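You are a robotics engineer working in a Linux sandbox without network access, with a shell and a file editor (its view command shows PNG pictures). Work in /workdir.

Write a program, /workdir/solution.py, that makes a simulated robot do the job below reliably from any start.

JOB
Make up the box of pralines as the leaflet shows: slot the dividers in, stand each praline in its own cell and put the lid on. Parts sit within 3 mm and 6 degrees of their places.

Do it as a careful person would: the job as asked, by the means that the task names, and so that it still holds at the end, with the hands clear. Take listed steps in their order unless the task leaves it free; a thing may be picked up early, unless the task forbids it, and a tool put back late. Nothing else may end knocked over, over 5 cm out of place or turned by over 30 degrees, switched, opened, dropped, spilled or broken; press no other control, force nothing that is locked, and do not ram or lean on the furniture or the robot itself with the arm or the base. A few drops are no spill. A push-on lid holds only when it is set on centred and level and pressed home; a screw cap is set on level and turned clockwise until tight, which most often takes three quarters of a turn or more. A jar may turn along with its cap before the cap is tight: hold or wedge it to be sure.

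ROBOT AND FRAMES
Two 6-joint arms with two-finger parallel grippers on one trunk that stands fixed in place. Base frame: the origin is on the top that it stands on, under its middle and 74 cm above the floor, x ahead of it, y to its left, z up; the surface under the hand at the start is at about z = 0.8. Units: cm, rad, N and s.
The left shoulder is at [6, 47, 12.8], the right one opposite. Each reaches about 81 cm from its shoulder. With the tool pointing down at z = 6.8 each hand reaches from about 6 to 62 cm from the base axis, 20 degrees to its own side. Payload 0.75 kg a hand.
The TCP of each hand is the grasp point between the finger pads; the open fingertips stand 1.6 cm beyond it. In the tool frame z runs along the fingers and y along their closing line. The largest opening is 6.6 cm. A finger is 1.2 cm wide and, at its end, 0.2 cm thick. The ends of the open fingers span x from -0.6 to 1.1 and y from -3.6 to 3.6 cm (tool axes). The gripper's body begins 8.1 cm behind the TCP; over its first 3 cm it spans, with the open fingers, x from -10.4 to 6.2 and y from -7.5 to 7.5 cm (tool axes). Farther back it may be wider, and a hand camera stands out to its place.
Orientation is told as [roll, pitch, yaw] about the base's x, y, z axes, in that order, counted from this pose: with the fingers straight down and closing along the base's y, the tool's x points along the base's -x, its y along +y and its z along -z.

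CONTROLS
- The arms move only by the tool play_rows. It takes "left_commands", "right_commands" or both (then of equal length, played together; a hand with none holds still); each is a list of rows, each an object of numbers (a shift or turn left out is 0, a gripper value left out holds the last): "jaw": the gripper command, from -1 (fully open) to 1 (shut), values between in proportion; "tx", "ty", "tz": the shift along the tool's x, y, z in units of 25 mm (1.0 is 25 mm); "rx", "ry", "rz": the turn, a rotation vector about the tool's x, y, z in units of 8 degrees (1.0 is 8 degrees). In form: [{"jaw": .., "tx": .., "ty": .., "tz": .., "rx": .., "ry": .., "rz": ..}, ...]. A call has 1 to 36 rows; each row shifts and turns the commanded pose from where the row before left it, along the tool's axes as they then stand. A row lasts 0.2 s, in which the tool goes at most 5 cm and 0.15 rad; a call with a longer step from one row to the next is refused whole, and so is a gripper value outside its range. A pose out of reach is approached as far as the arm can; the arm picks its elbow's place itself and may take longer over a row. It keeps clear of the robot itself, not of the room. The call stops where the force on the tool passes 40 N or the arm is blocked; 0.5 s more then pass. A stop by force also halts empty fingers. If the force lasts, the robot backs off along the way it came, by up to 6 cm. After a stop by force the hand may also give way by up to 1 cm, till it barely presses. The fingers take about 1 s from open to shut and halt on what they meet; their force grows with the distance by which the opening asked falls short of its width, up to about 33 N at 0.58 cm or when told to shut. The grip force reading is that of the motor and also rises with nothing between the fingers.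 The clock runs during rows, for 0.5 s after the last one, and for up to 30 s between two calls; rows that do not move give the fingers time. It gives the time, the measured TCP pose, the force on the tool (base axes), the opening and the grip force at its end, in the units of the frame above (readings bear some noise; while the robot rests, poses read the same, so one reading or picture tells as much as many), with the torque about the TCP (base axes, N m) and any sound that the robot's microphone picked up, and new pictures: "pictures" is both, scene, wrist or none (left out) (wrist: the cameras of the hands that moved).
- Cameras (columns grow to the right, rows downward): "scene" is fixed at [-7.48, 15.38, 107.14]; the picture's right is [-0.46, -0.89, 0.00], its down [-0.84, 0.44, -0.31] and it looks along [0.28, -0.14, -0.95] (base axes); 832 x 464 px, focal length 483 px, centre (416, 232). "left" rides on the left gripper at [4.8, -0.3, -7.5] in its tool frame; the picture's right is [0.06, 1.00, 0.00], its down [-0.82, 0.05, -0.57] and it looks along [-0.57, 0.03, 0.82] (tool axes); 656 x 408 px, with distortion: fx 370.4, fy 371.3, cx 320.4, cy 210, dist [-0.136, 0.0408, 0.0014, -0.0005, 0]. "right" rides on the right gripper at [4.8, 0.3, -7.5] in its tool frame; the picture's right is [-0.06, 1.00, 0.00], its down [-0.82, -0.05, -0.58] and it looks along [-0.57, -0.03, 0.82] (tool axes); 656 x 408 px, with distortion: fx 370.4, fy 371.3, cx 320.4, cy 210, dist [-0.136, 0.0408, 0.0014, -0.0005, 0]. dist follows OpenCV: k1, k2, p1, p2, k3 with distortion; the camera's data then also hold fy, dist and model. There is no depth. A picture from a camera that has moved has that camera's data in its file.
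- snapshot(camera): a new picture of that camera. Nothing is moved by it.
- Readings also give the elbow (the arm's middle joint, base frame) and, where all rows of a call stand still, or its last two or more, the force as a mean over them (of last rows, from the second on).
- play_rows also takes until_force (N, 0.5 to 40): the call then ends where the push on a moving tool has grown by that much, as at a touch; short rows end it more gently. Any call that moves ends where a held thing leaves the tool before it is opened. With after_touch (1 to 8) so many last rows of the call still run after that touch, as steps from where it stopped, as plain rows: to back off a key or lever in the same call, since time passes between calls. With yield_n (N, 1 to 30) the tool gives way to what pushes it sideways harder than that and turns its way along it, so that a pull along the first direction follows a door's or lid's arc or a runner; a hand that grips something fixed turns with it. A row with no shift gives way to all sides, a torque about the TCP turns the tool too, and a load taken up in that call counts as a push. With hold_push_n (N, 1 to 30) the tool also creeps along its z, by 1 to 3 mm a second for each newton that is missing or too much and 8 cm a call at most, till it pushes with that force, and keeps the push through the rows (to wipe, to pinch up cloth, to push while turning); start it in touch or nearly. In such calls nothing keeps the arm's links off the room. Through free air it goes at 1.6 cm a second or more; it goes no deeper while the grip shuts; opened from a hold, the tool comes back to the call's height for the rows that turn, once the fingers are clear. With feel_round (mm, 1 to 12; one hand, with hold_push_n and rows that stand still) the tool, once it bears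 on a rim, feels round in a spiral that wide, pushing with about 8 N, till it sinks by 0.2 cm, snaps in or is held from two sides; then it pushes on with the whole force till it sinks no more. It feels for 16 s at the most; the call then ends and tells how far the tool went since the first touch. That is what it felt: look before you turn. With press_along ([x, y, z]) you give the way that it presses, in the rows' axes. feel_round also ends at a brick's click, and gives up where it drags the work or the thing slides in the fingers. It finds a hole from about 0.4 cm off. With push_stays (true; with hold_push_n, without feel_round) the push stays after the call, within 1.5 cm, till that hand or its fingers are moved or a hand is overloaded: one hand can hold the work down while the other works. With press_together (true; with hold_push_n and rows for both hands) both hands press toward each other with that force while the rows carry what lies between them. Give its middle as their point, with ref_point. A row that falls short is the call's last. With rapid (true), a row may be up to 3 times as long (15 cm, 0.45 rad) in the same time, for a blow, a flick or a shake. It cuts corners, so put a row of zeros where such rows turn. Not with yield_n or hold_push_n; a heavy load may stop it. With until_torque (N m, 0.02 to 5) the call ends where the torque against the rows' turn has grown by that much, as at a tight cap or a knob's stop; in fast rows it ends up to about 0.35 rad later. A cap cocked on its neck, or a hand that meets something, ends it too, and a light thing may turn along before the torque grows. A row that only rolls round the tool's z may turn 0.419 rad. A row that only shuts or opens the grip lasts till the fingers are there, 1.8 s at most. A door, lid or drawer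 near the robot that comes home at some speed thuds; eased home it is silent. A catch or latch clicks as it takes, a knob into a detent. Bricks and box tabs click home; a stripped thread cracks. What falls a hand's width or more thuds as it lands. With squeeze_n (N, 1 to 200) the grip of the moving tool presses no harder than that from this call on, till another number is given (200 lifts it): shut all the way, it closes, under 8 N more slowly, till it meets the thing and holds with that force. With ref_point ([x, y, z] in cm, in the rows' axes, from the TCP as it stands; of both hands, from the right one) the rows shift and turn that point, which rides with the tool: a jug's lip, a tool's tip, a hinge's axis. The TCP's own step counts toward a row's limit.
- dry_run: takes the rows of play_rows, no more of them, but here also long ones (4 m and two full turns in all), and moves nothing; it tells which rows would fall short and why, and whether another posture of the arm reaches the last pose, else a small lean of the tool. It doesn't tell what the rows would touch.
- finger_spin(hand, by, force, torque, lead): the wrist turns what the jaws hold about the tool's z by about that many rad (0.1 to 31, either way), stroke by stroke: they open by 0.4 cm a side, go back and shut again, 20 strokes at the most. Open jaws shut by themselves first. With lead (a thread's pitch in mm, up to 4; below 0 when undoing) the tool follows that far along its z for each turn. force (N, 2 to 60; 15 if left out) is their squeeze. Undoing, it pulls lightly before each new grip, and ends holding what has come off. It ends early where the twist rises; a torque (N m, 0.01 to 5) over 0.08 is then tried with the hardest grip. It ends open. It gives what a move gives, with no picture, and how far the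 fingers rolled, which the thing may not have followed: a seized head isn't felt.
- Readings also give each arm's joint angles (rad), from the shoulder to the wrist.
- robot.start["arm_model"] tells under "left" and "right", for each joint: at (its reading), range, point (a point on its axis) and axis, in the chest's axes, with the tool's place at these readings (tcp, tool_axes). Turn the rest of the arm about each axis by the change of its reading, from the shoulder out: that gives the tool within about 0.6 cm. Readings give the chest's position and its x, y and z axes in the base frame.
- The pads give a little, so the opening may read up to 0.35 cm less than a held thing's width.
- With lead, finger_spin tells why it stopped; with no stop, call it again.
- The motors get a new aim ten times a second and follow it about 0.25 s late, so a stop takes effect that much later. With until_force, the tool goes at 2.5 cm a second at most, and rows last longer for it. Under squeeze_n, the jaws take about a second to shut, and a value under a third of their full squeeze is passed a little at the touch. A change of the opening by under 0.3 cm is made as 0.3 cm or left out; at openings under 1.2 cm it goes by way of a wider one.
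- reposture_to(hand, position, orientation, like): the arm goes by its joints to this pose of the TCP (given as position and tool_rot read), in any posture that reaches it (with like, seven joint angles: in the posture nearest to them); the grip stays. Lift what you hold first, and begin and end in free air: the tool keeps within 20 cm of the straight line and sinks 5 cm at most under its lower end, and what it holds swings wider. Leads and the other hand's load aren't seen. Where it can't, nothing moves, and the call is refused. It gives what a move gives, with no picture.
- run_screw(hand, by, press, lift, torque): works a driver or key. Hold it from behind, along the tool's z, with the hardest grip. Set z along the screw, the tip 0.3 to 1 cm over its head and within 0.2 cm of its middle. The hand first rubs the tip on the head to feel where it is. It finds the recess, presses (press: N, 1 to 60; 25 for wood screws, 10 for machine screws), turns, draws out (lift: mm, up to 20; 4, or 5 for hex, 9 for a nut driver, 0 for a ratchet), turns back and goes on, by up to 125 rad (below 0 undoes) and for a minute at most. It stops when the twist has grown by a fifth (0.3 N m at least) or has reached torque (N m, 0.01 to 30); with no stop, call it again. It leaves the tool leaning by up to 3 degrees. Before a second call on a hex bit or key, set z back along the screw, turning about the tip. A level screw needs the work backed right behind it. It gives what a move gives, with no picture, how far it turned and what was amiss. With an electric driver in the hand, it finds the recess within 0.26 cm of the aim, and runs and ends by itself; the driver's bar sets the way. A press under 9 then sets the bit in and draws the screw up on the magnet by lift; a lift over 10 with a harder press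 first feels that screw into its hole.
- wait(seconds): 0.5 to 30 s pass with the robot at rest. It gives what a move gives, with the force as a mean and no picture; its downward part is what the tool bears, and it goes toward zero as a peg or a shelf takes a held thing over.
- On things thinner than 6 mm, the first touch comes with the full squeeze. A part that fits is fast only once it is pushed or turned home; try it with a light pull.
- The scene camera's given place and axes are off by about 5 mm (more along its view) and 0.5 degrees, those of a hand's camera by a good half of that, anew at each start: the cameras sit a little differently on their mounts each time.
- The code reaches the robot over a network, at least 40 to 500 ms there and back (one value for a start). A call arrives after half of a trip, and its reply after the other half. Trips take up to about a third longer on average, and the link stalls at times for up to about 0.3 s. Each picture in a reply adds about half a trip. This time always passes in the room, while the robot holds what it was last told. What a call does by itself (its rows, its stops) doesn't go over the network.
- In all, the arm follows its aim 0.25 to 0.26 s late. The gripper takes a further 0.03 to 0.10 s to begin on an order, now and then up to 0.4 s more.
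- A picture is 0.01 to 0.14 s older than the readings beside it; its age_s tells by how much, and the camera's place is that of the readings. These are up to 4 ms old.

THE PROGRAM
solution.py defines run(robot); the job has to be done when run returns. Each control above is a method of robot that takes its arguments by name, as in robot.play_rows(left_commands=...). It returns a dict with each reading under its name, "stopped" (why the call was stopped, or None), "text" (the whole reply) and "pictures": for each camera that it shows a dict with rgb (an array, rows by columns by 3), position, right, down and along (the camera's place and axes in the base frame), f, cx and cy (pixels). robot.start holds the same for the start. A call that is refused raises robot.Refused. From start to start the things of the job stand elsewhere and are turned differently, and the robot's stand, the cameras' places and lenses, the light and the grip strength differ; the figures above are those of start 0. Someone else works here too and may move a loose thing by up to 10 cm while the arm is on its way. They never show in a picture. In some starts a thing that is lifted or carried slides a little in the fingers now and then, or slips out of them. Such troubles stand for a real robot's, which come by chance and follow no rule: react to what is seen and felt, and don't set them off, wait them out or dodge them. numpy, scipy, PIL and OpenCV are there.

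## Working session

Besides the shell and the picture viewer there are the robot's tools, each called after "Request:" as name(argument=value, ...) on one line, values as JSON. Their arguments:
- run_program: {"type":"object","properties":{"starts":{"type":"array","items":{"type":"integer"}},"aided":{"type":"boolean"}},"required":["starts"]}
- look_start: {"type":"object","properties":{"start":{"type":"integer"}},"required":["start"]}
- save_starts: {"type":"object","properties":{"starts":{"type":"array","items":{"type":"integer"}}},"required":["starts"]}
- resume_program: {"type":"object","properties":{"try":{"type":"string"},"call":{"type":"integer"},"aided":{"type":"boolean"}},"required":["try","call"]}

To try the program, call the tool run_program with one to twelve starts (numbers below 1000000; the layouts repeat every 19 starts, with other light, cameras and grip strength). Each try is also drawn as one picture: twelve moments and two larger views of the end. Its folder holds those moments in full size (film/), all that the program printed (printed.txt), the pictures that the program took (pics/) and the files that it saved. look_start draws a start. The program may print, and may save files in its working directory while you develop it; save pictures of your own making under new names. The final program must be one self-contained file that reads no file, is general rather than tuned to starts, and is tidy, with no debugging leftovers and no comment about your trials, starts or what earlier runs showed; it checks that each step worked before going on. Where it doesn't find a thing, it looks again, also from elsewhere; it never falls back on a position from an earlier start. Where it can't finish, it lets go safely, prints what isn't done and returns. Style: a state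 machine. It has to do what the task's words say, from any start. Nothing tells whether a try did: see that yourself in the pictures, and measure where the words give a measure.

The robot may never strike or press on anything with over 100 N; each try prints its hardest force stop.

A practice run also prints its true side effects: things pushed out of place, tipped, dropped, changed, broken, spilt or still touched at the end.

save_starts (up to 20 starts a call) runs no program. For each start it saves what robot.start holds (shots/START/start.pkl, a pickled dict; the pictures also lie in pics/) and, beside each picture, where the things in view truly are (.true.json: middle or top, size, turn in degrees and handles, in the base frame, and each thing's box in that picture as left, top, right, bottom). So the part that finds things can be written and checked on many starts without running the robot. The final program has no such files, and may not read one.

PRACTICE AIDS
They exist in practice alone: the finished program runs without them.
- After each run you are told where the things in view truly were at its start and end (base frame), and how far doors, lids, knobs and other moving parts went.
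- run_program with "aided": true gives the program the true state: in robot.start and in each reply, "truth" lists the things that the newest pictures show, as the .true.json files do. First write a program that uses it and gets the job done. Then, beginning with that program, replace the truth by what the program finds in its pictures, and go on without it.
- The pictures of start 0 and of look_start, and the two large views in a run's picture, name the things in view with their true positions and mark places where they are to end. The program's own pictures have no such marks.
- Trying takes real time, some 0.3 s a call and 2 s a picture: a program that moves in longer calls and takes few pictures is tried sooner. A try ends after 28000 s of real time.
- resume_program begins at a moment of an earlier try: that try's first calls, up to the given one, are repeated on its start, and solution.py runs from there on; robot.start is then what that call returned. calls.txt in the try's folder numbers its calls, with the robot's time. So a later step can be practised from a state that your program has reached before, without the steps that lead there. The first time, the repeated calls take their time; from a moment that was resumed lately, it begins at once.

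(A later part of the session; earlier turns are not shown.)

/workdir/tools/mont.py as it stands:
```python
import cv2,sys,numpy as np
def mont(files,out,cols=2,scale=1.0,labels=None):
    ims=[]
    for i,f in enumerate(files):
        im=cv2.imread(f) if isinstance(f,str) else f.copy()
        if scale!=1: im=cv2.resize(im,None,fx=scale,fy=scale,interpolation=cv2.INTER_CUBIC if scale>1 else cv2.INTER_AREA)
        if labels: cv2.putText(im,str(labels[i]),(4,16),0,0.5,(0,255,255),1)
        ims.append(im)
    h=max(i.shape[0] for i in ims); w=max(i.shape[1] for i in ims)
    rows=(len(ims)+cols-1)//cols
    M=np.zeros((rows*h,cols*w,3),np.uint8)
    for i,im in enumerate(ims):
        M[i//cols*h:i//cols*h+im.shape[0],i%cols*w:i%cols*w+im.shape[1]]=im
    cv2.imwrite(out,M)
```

View /workdir/runs/003_start0/film.png

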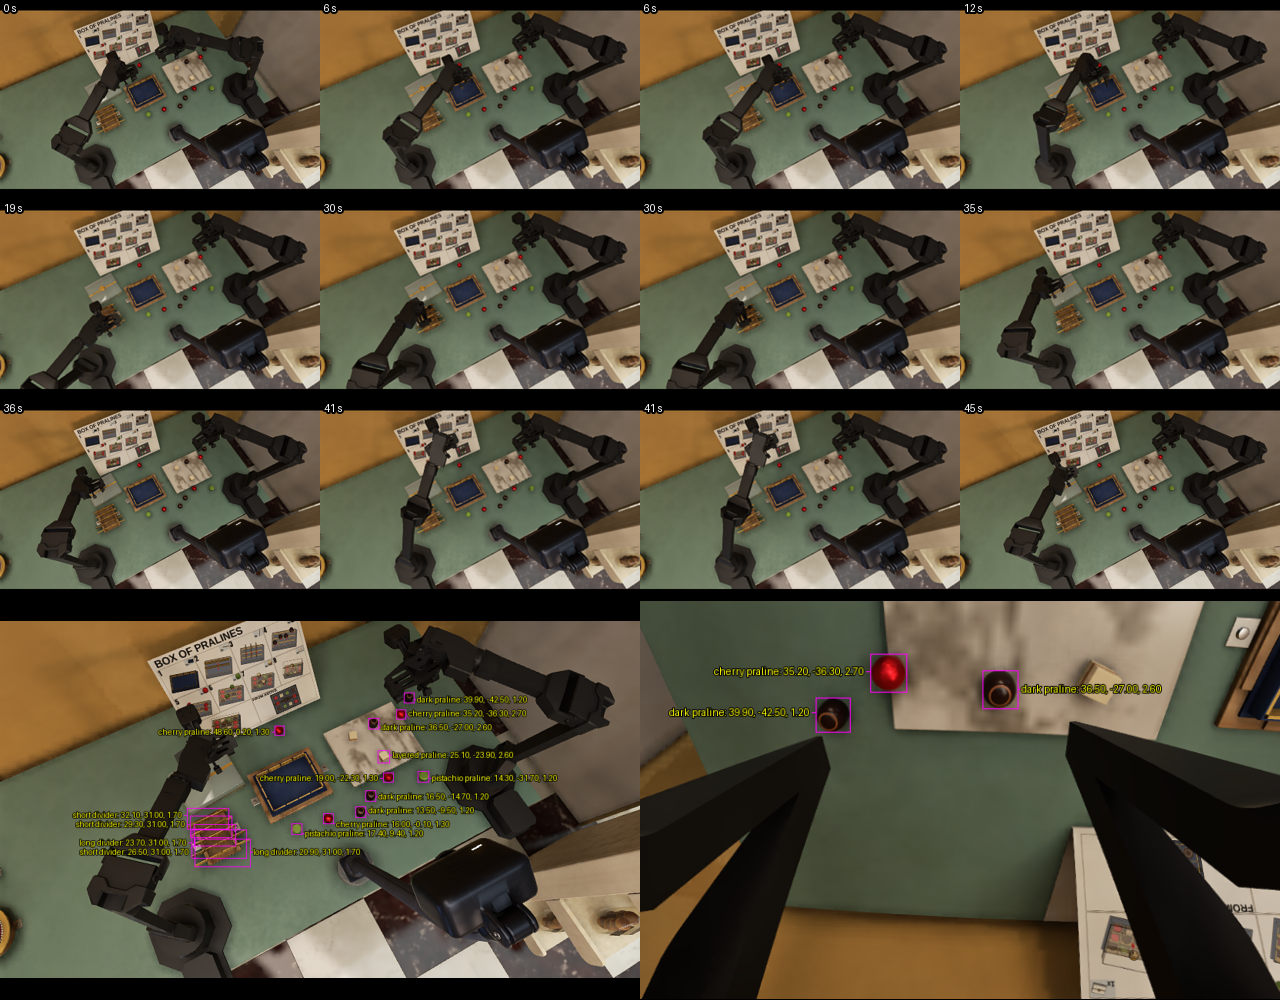

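```bash
cd /workdir; python3 -c "
import sys; sys.path.insert(0,'tools')
from mont import *
d='runs/003_start0/pics/'
r=lambda n: cv2.imread(d+n+'_left.png')[::-1,::-1]
mont([r(n) for n in ['008','010','012','014','017','019']],'v/a.png',2,1.25)
mont([r(n) for n in ['022','024','026','029','031','033']],'v/b.png',2,1.25)
mont([r(n) for n in ['037','039','042','044']],'v/c.png',2,1.5)
"
```

```text
(no output)
```

View /workdir/v/a.png

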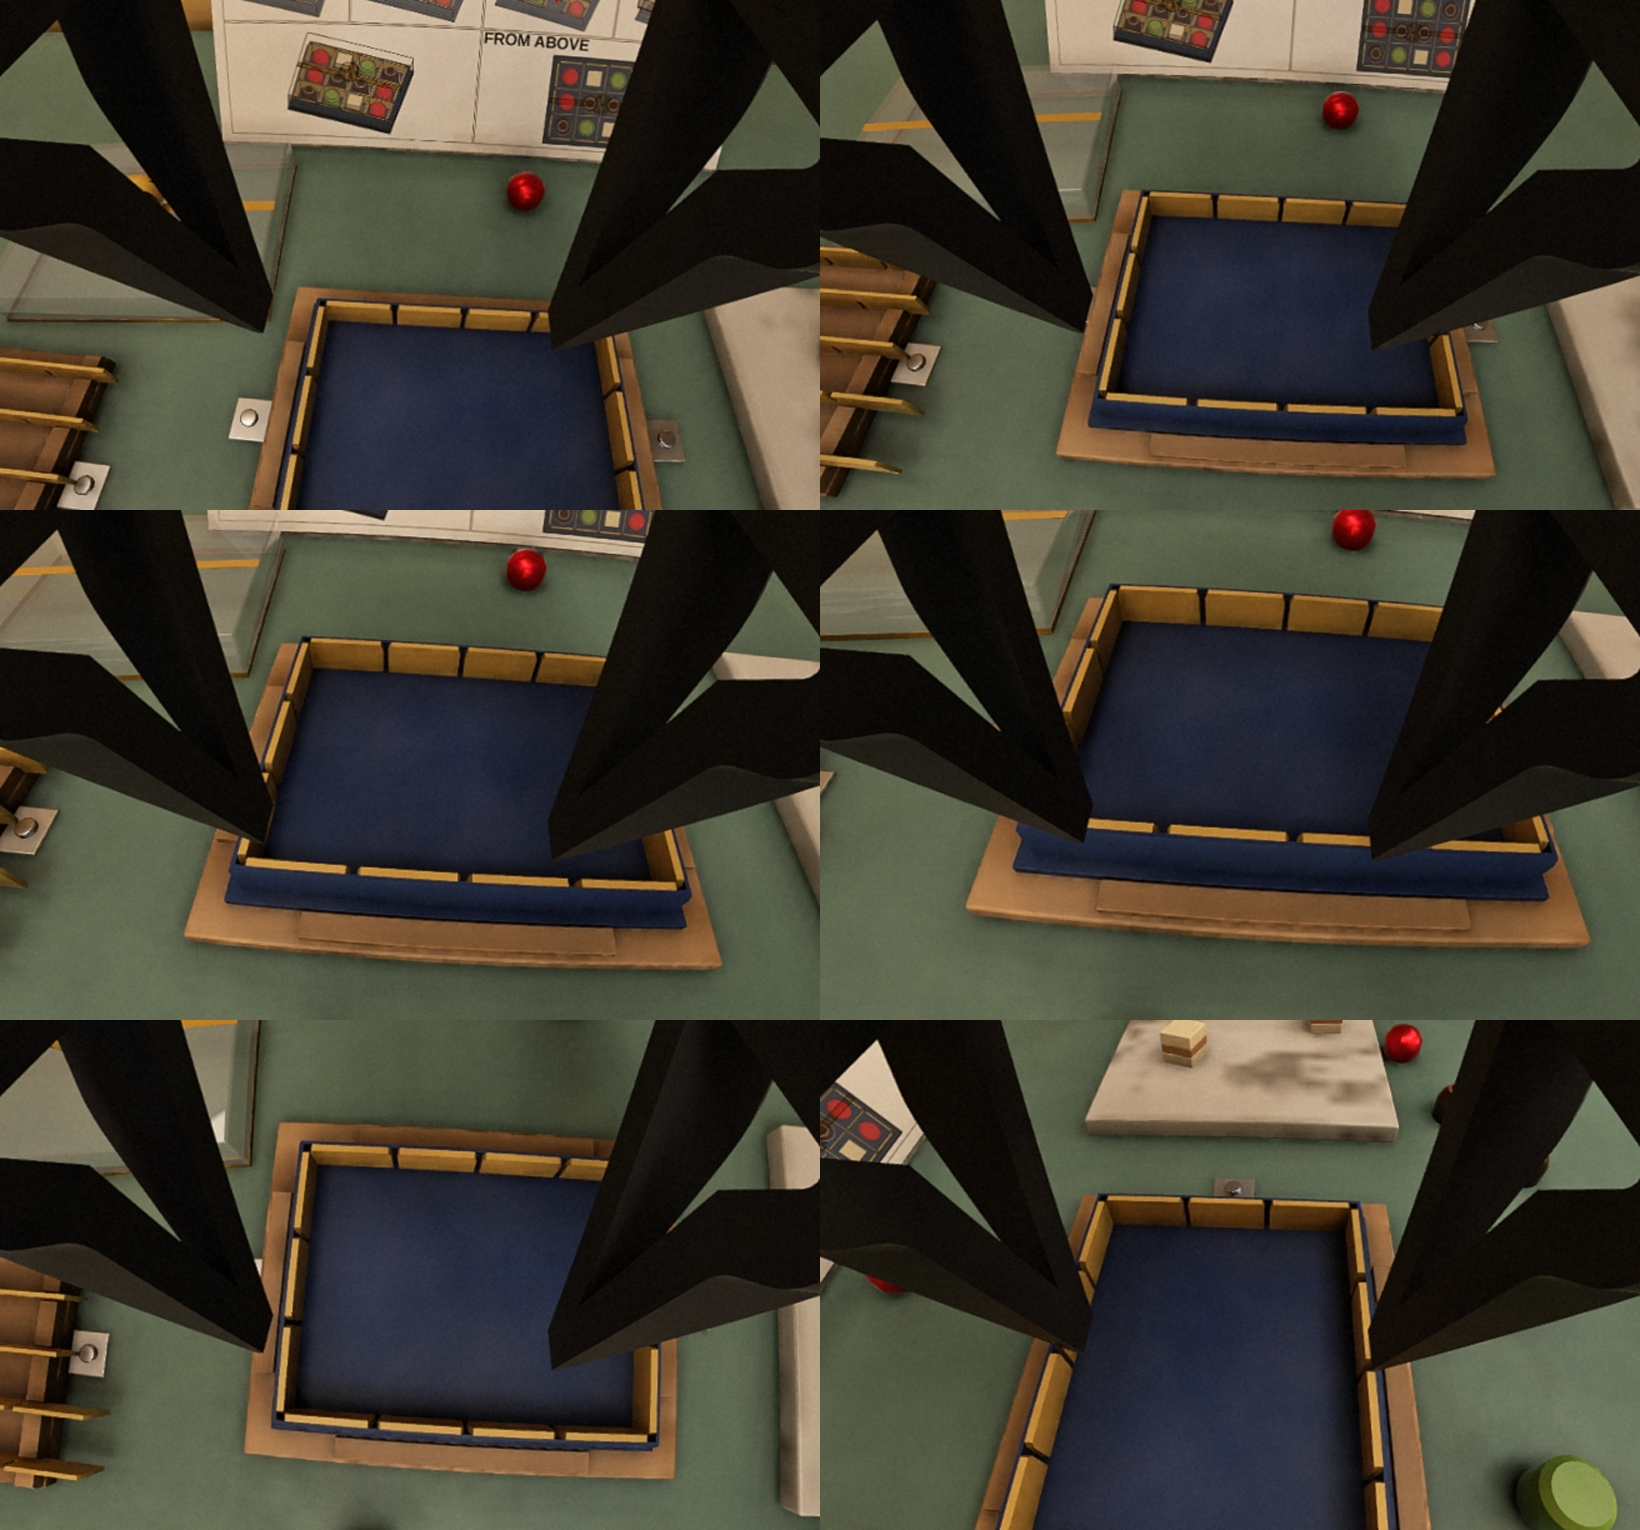

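View /workdir/v/b.png

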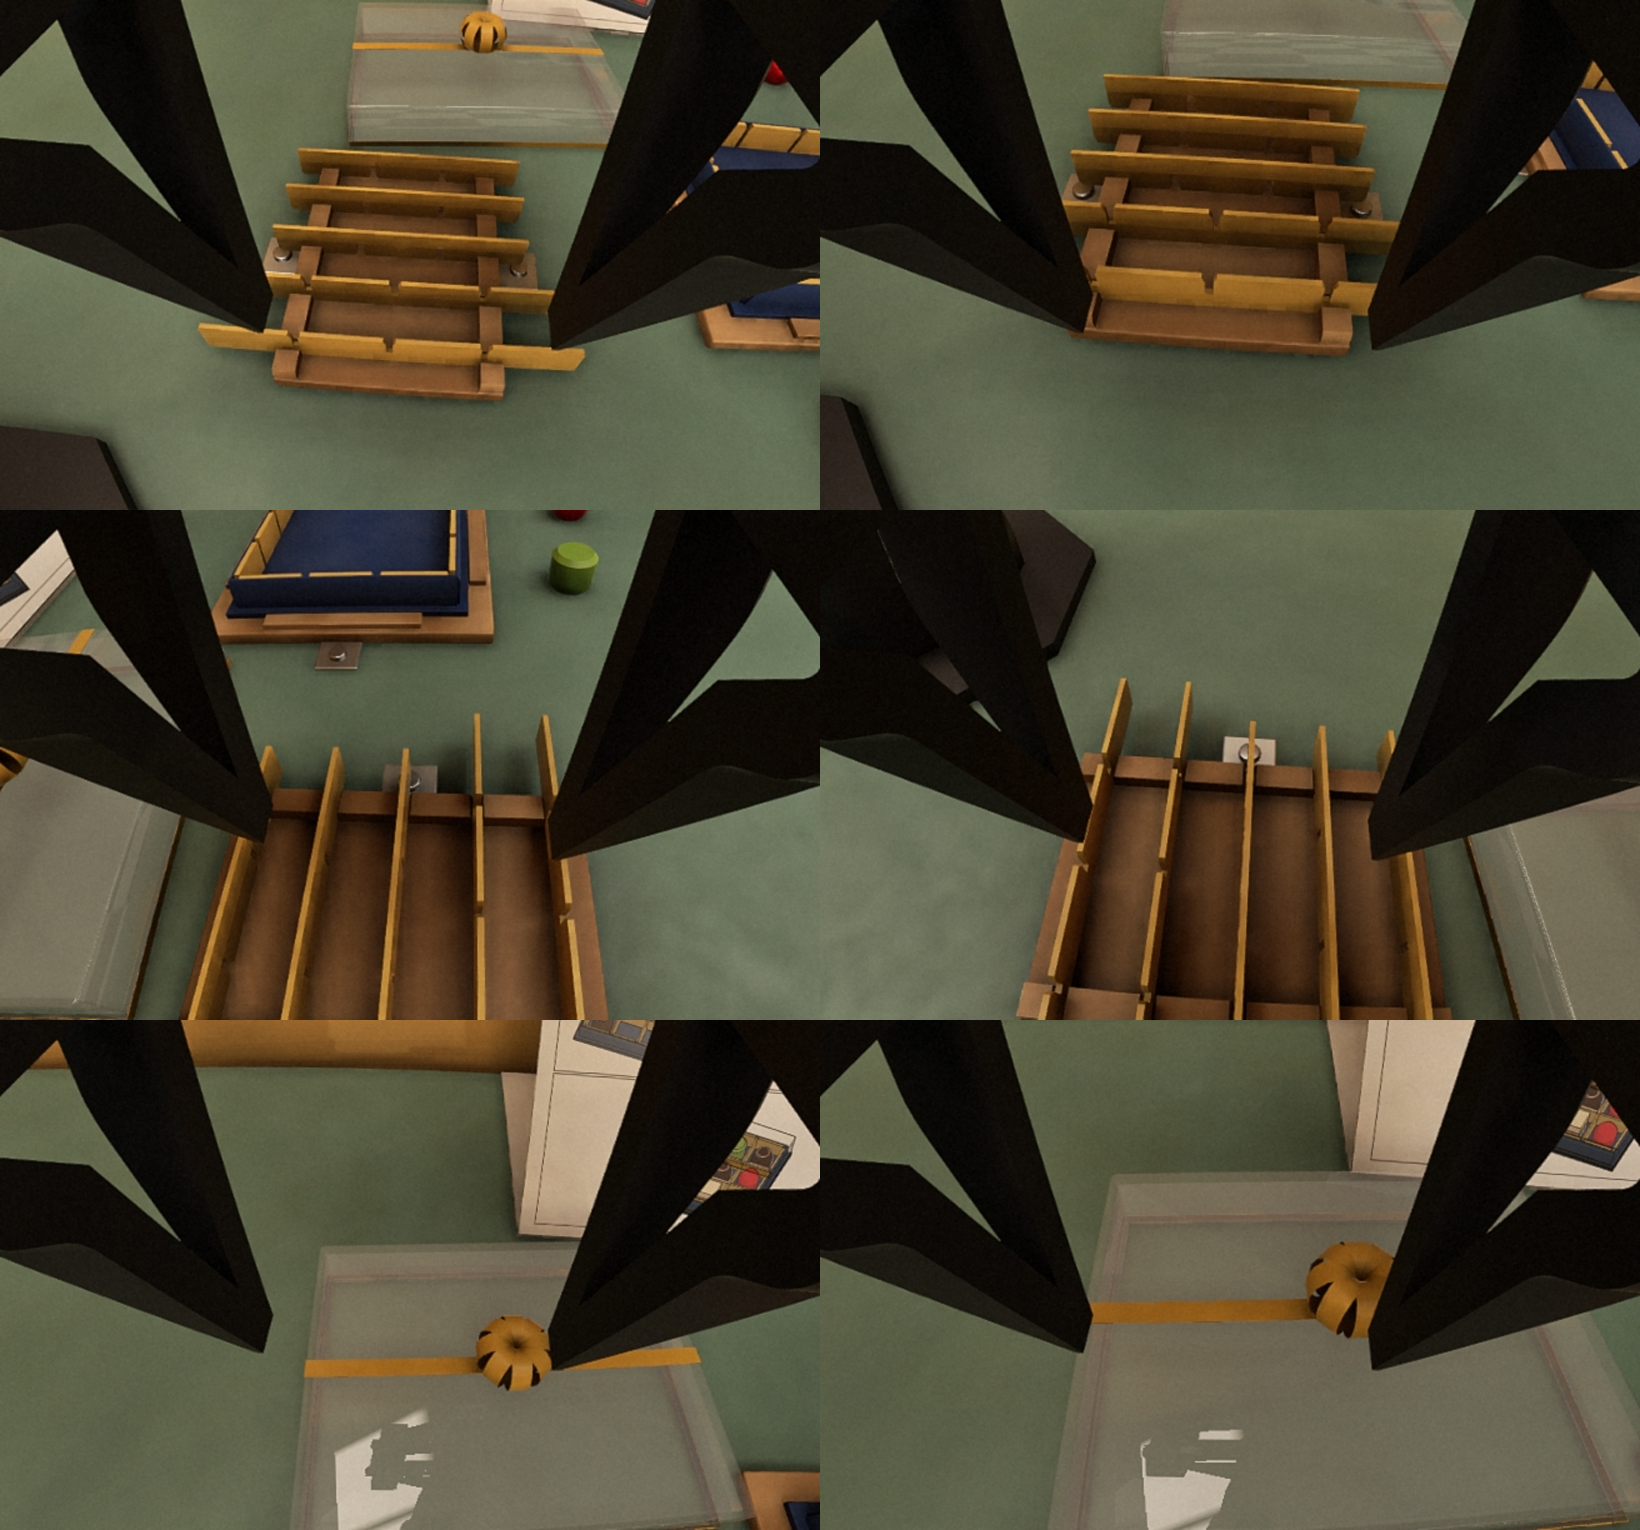

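View /workdir/v/c.png

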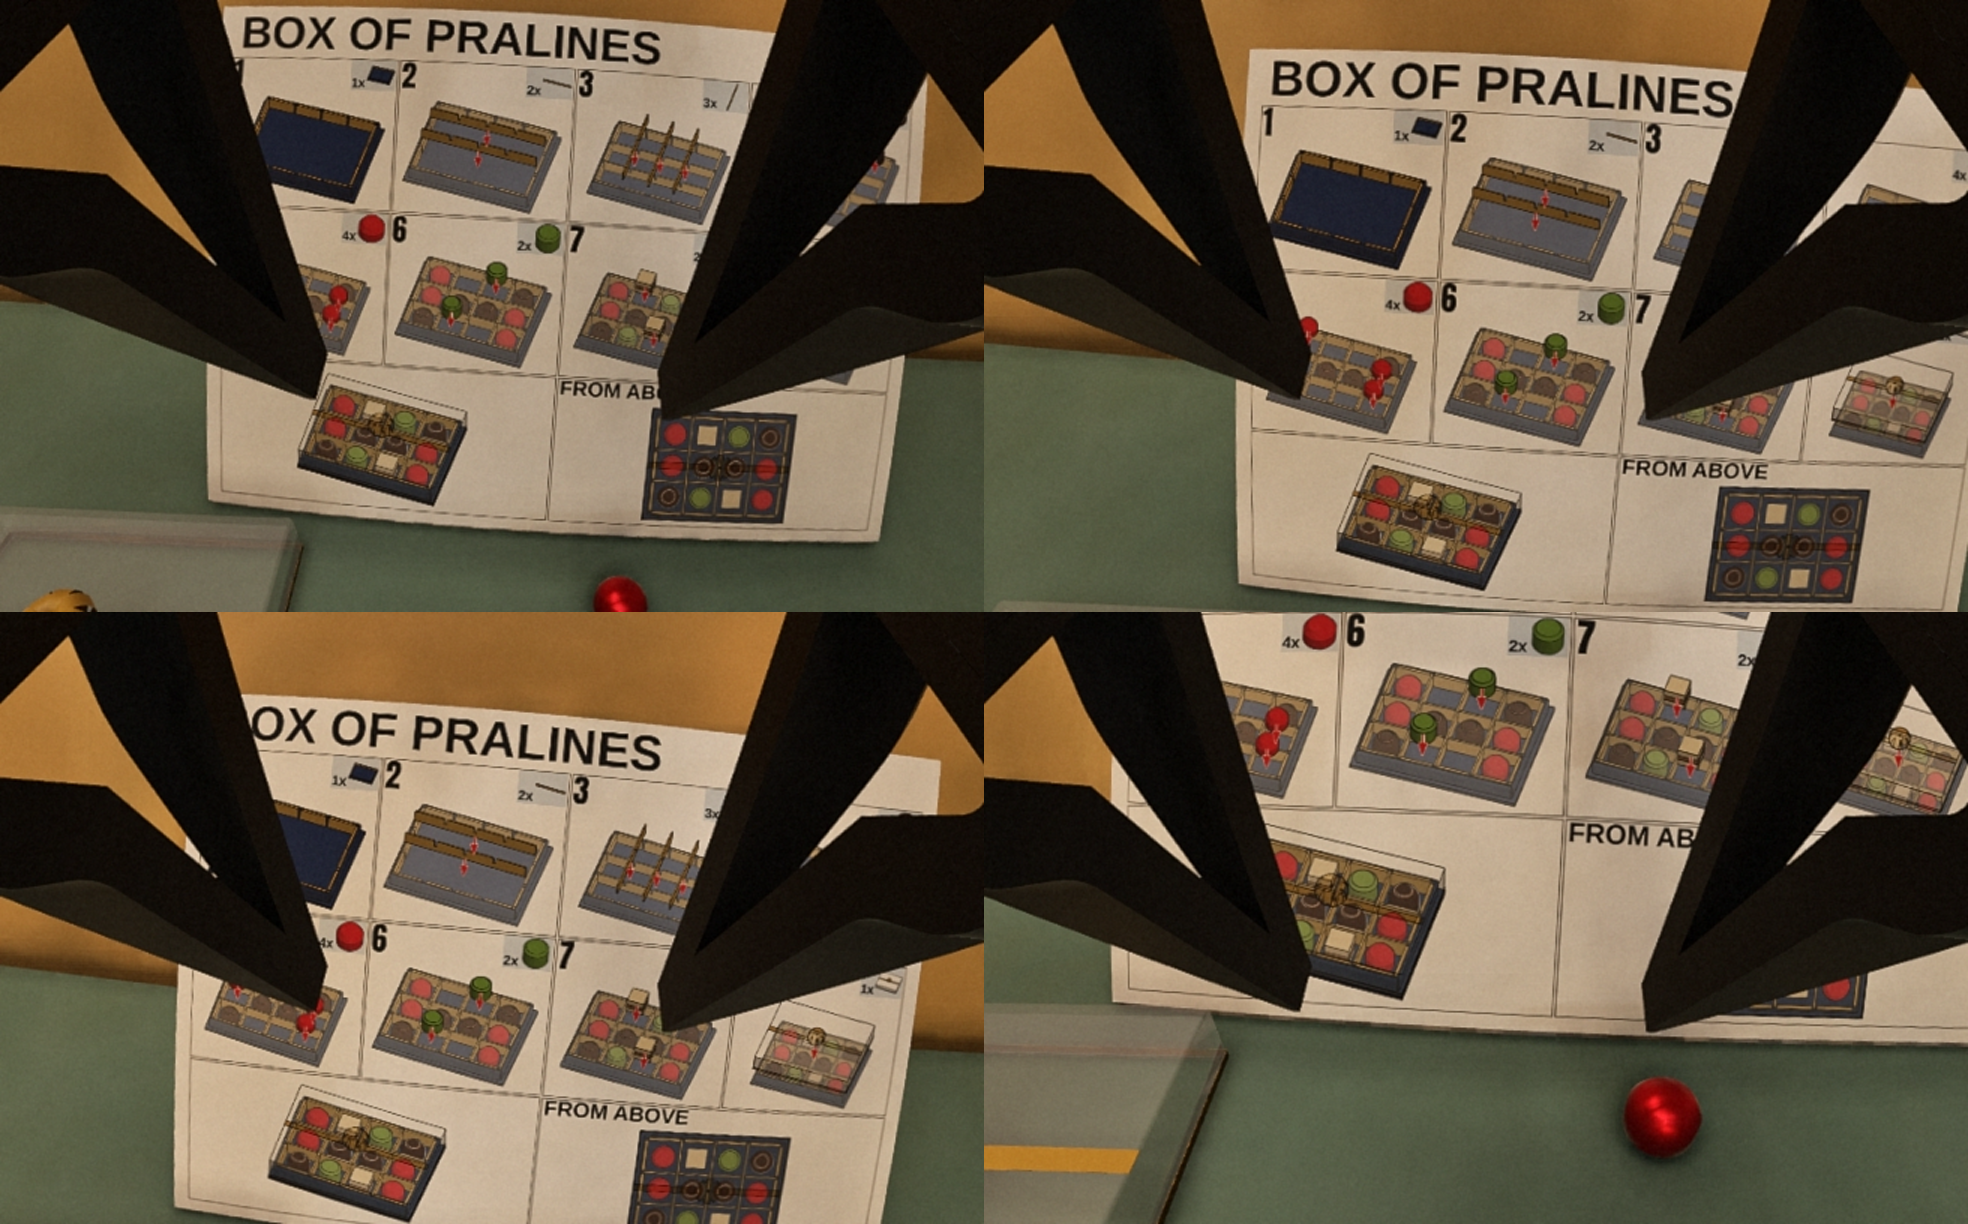

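```bash
cd /workdir; python3 -c "
import sys; sys.path.insert(0,'tools')
from mont import *
ims=[]
for i in range(19):
    c='left' if i in (1,5,6,17) else 'right'
    ims.append(cv2.imread(f'shots/{i}/pics/000_{c}.png')[::-1,::-1][:300].copy())
mont(ims,'v/a.png',4,0.75,labels=list(range(19)))
"
```

```text
(no output)
```

View /workdir/v/a.png

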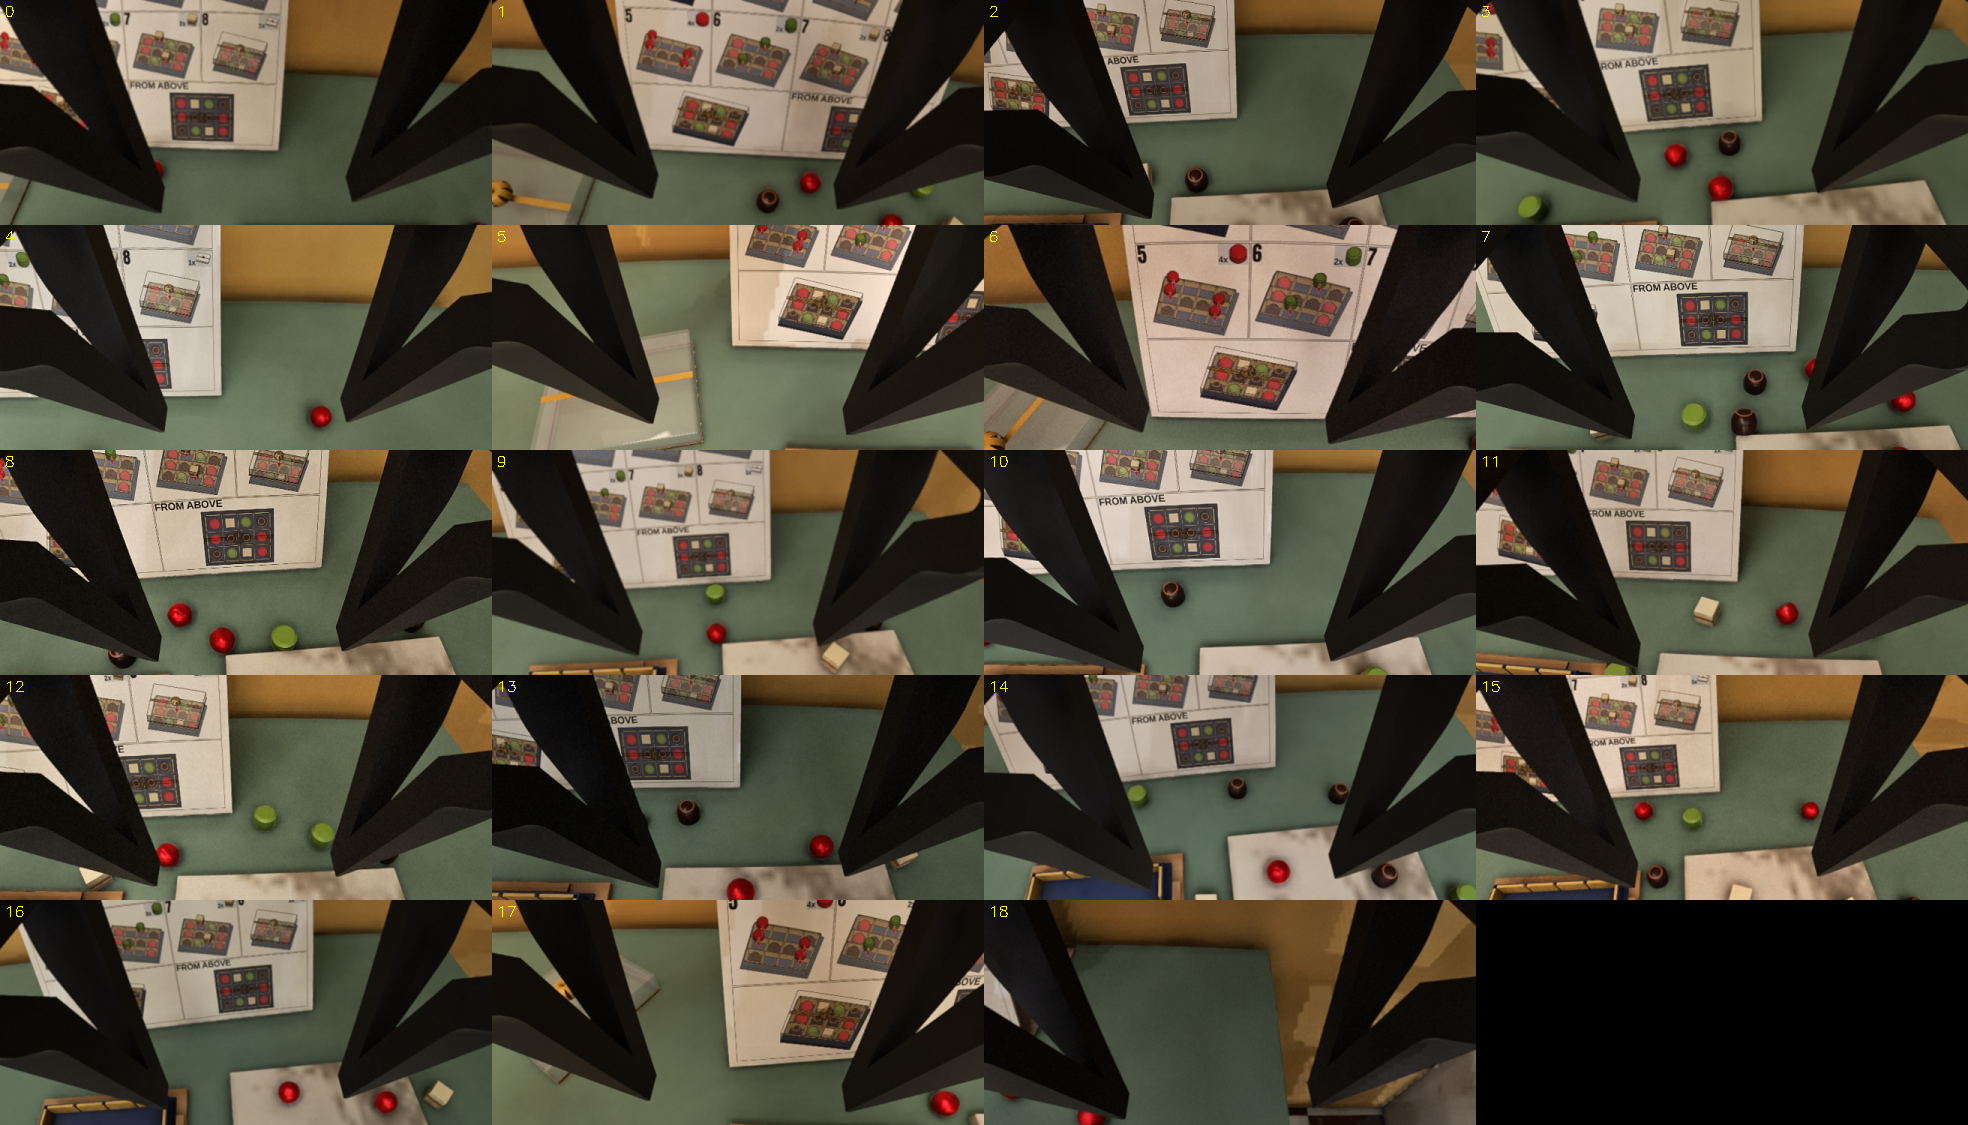

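```bash
cd /workdir; cat > tools/crop.py <<'E'
import cv2,numpy as np
def crop(im,x0,y0,x1,y1,s=6,gamma=1.0,grid=10):
    if isinstance(im,str): im=cv2.imread(im)
    c=im[y0:y1,x0:x1]
    c=cv2.resize(c,None,fx=s,fy=s,interpolation=cv2.INTER_CUBIC)
    if gamma!=1: c=(255*(c/255.)**gamma).astype(np.uint8)
    c=np.ascontiguousarray(c)
    if grid:
        for x in range((x0+grid-1)//grid*grid,x1,grid):
            X=int((x-x0+.5)*s); cv2.line(c,(X,0),(X,6),(255,255,255),1)
            if x%(2*grid)==0: cv2.putText(c,str(x),(X-12,18),0,0.4,(255,255,255),1)
        for y in range((y0+grid-1)//grid*grid,y1,grid):
            Y=int((y-y0+.5)*s); cv2.line(c,(0,Y),(6,Y),(255,255,255),1)
            if y%(2*grid)==0: cv2.putText(c,str(y),(8,Y+4),0,0.4,(255,255,255),1)
    return c
E
python3 -c "
import sys; sys.path.insert(0,'tools')
from mont import *; from crop import *
d='runs/003_start0/pics/'
r=lambda n: cv2.imread(d+n+'_left.png')[::-1,::-1].copy()
mont([crop(r('014'),200,40,460,130,6,.7),crop(r('014'),120,230,380,340,6,.7),crop(r('026'),160,0,420,130,6,.7)],'v/a.png',1)
mont([crop(r('024'),200,130,460,290,6,.7),crop(r('022'),140,230,400,330,6,.7)],'v/b.png',1)
"
```

```text
(no output)
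```

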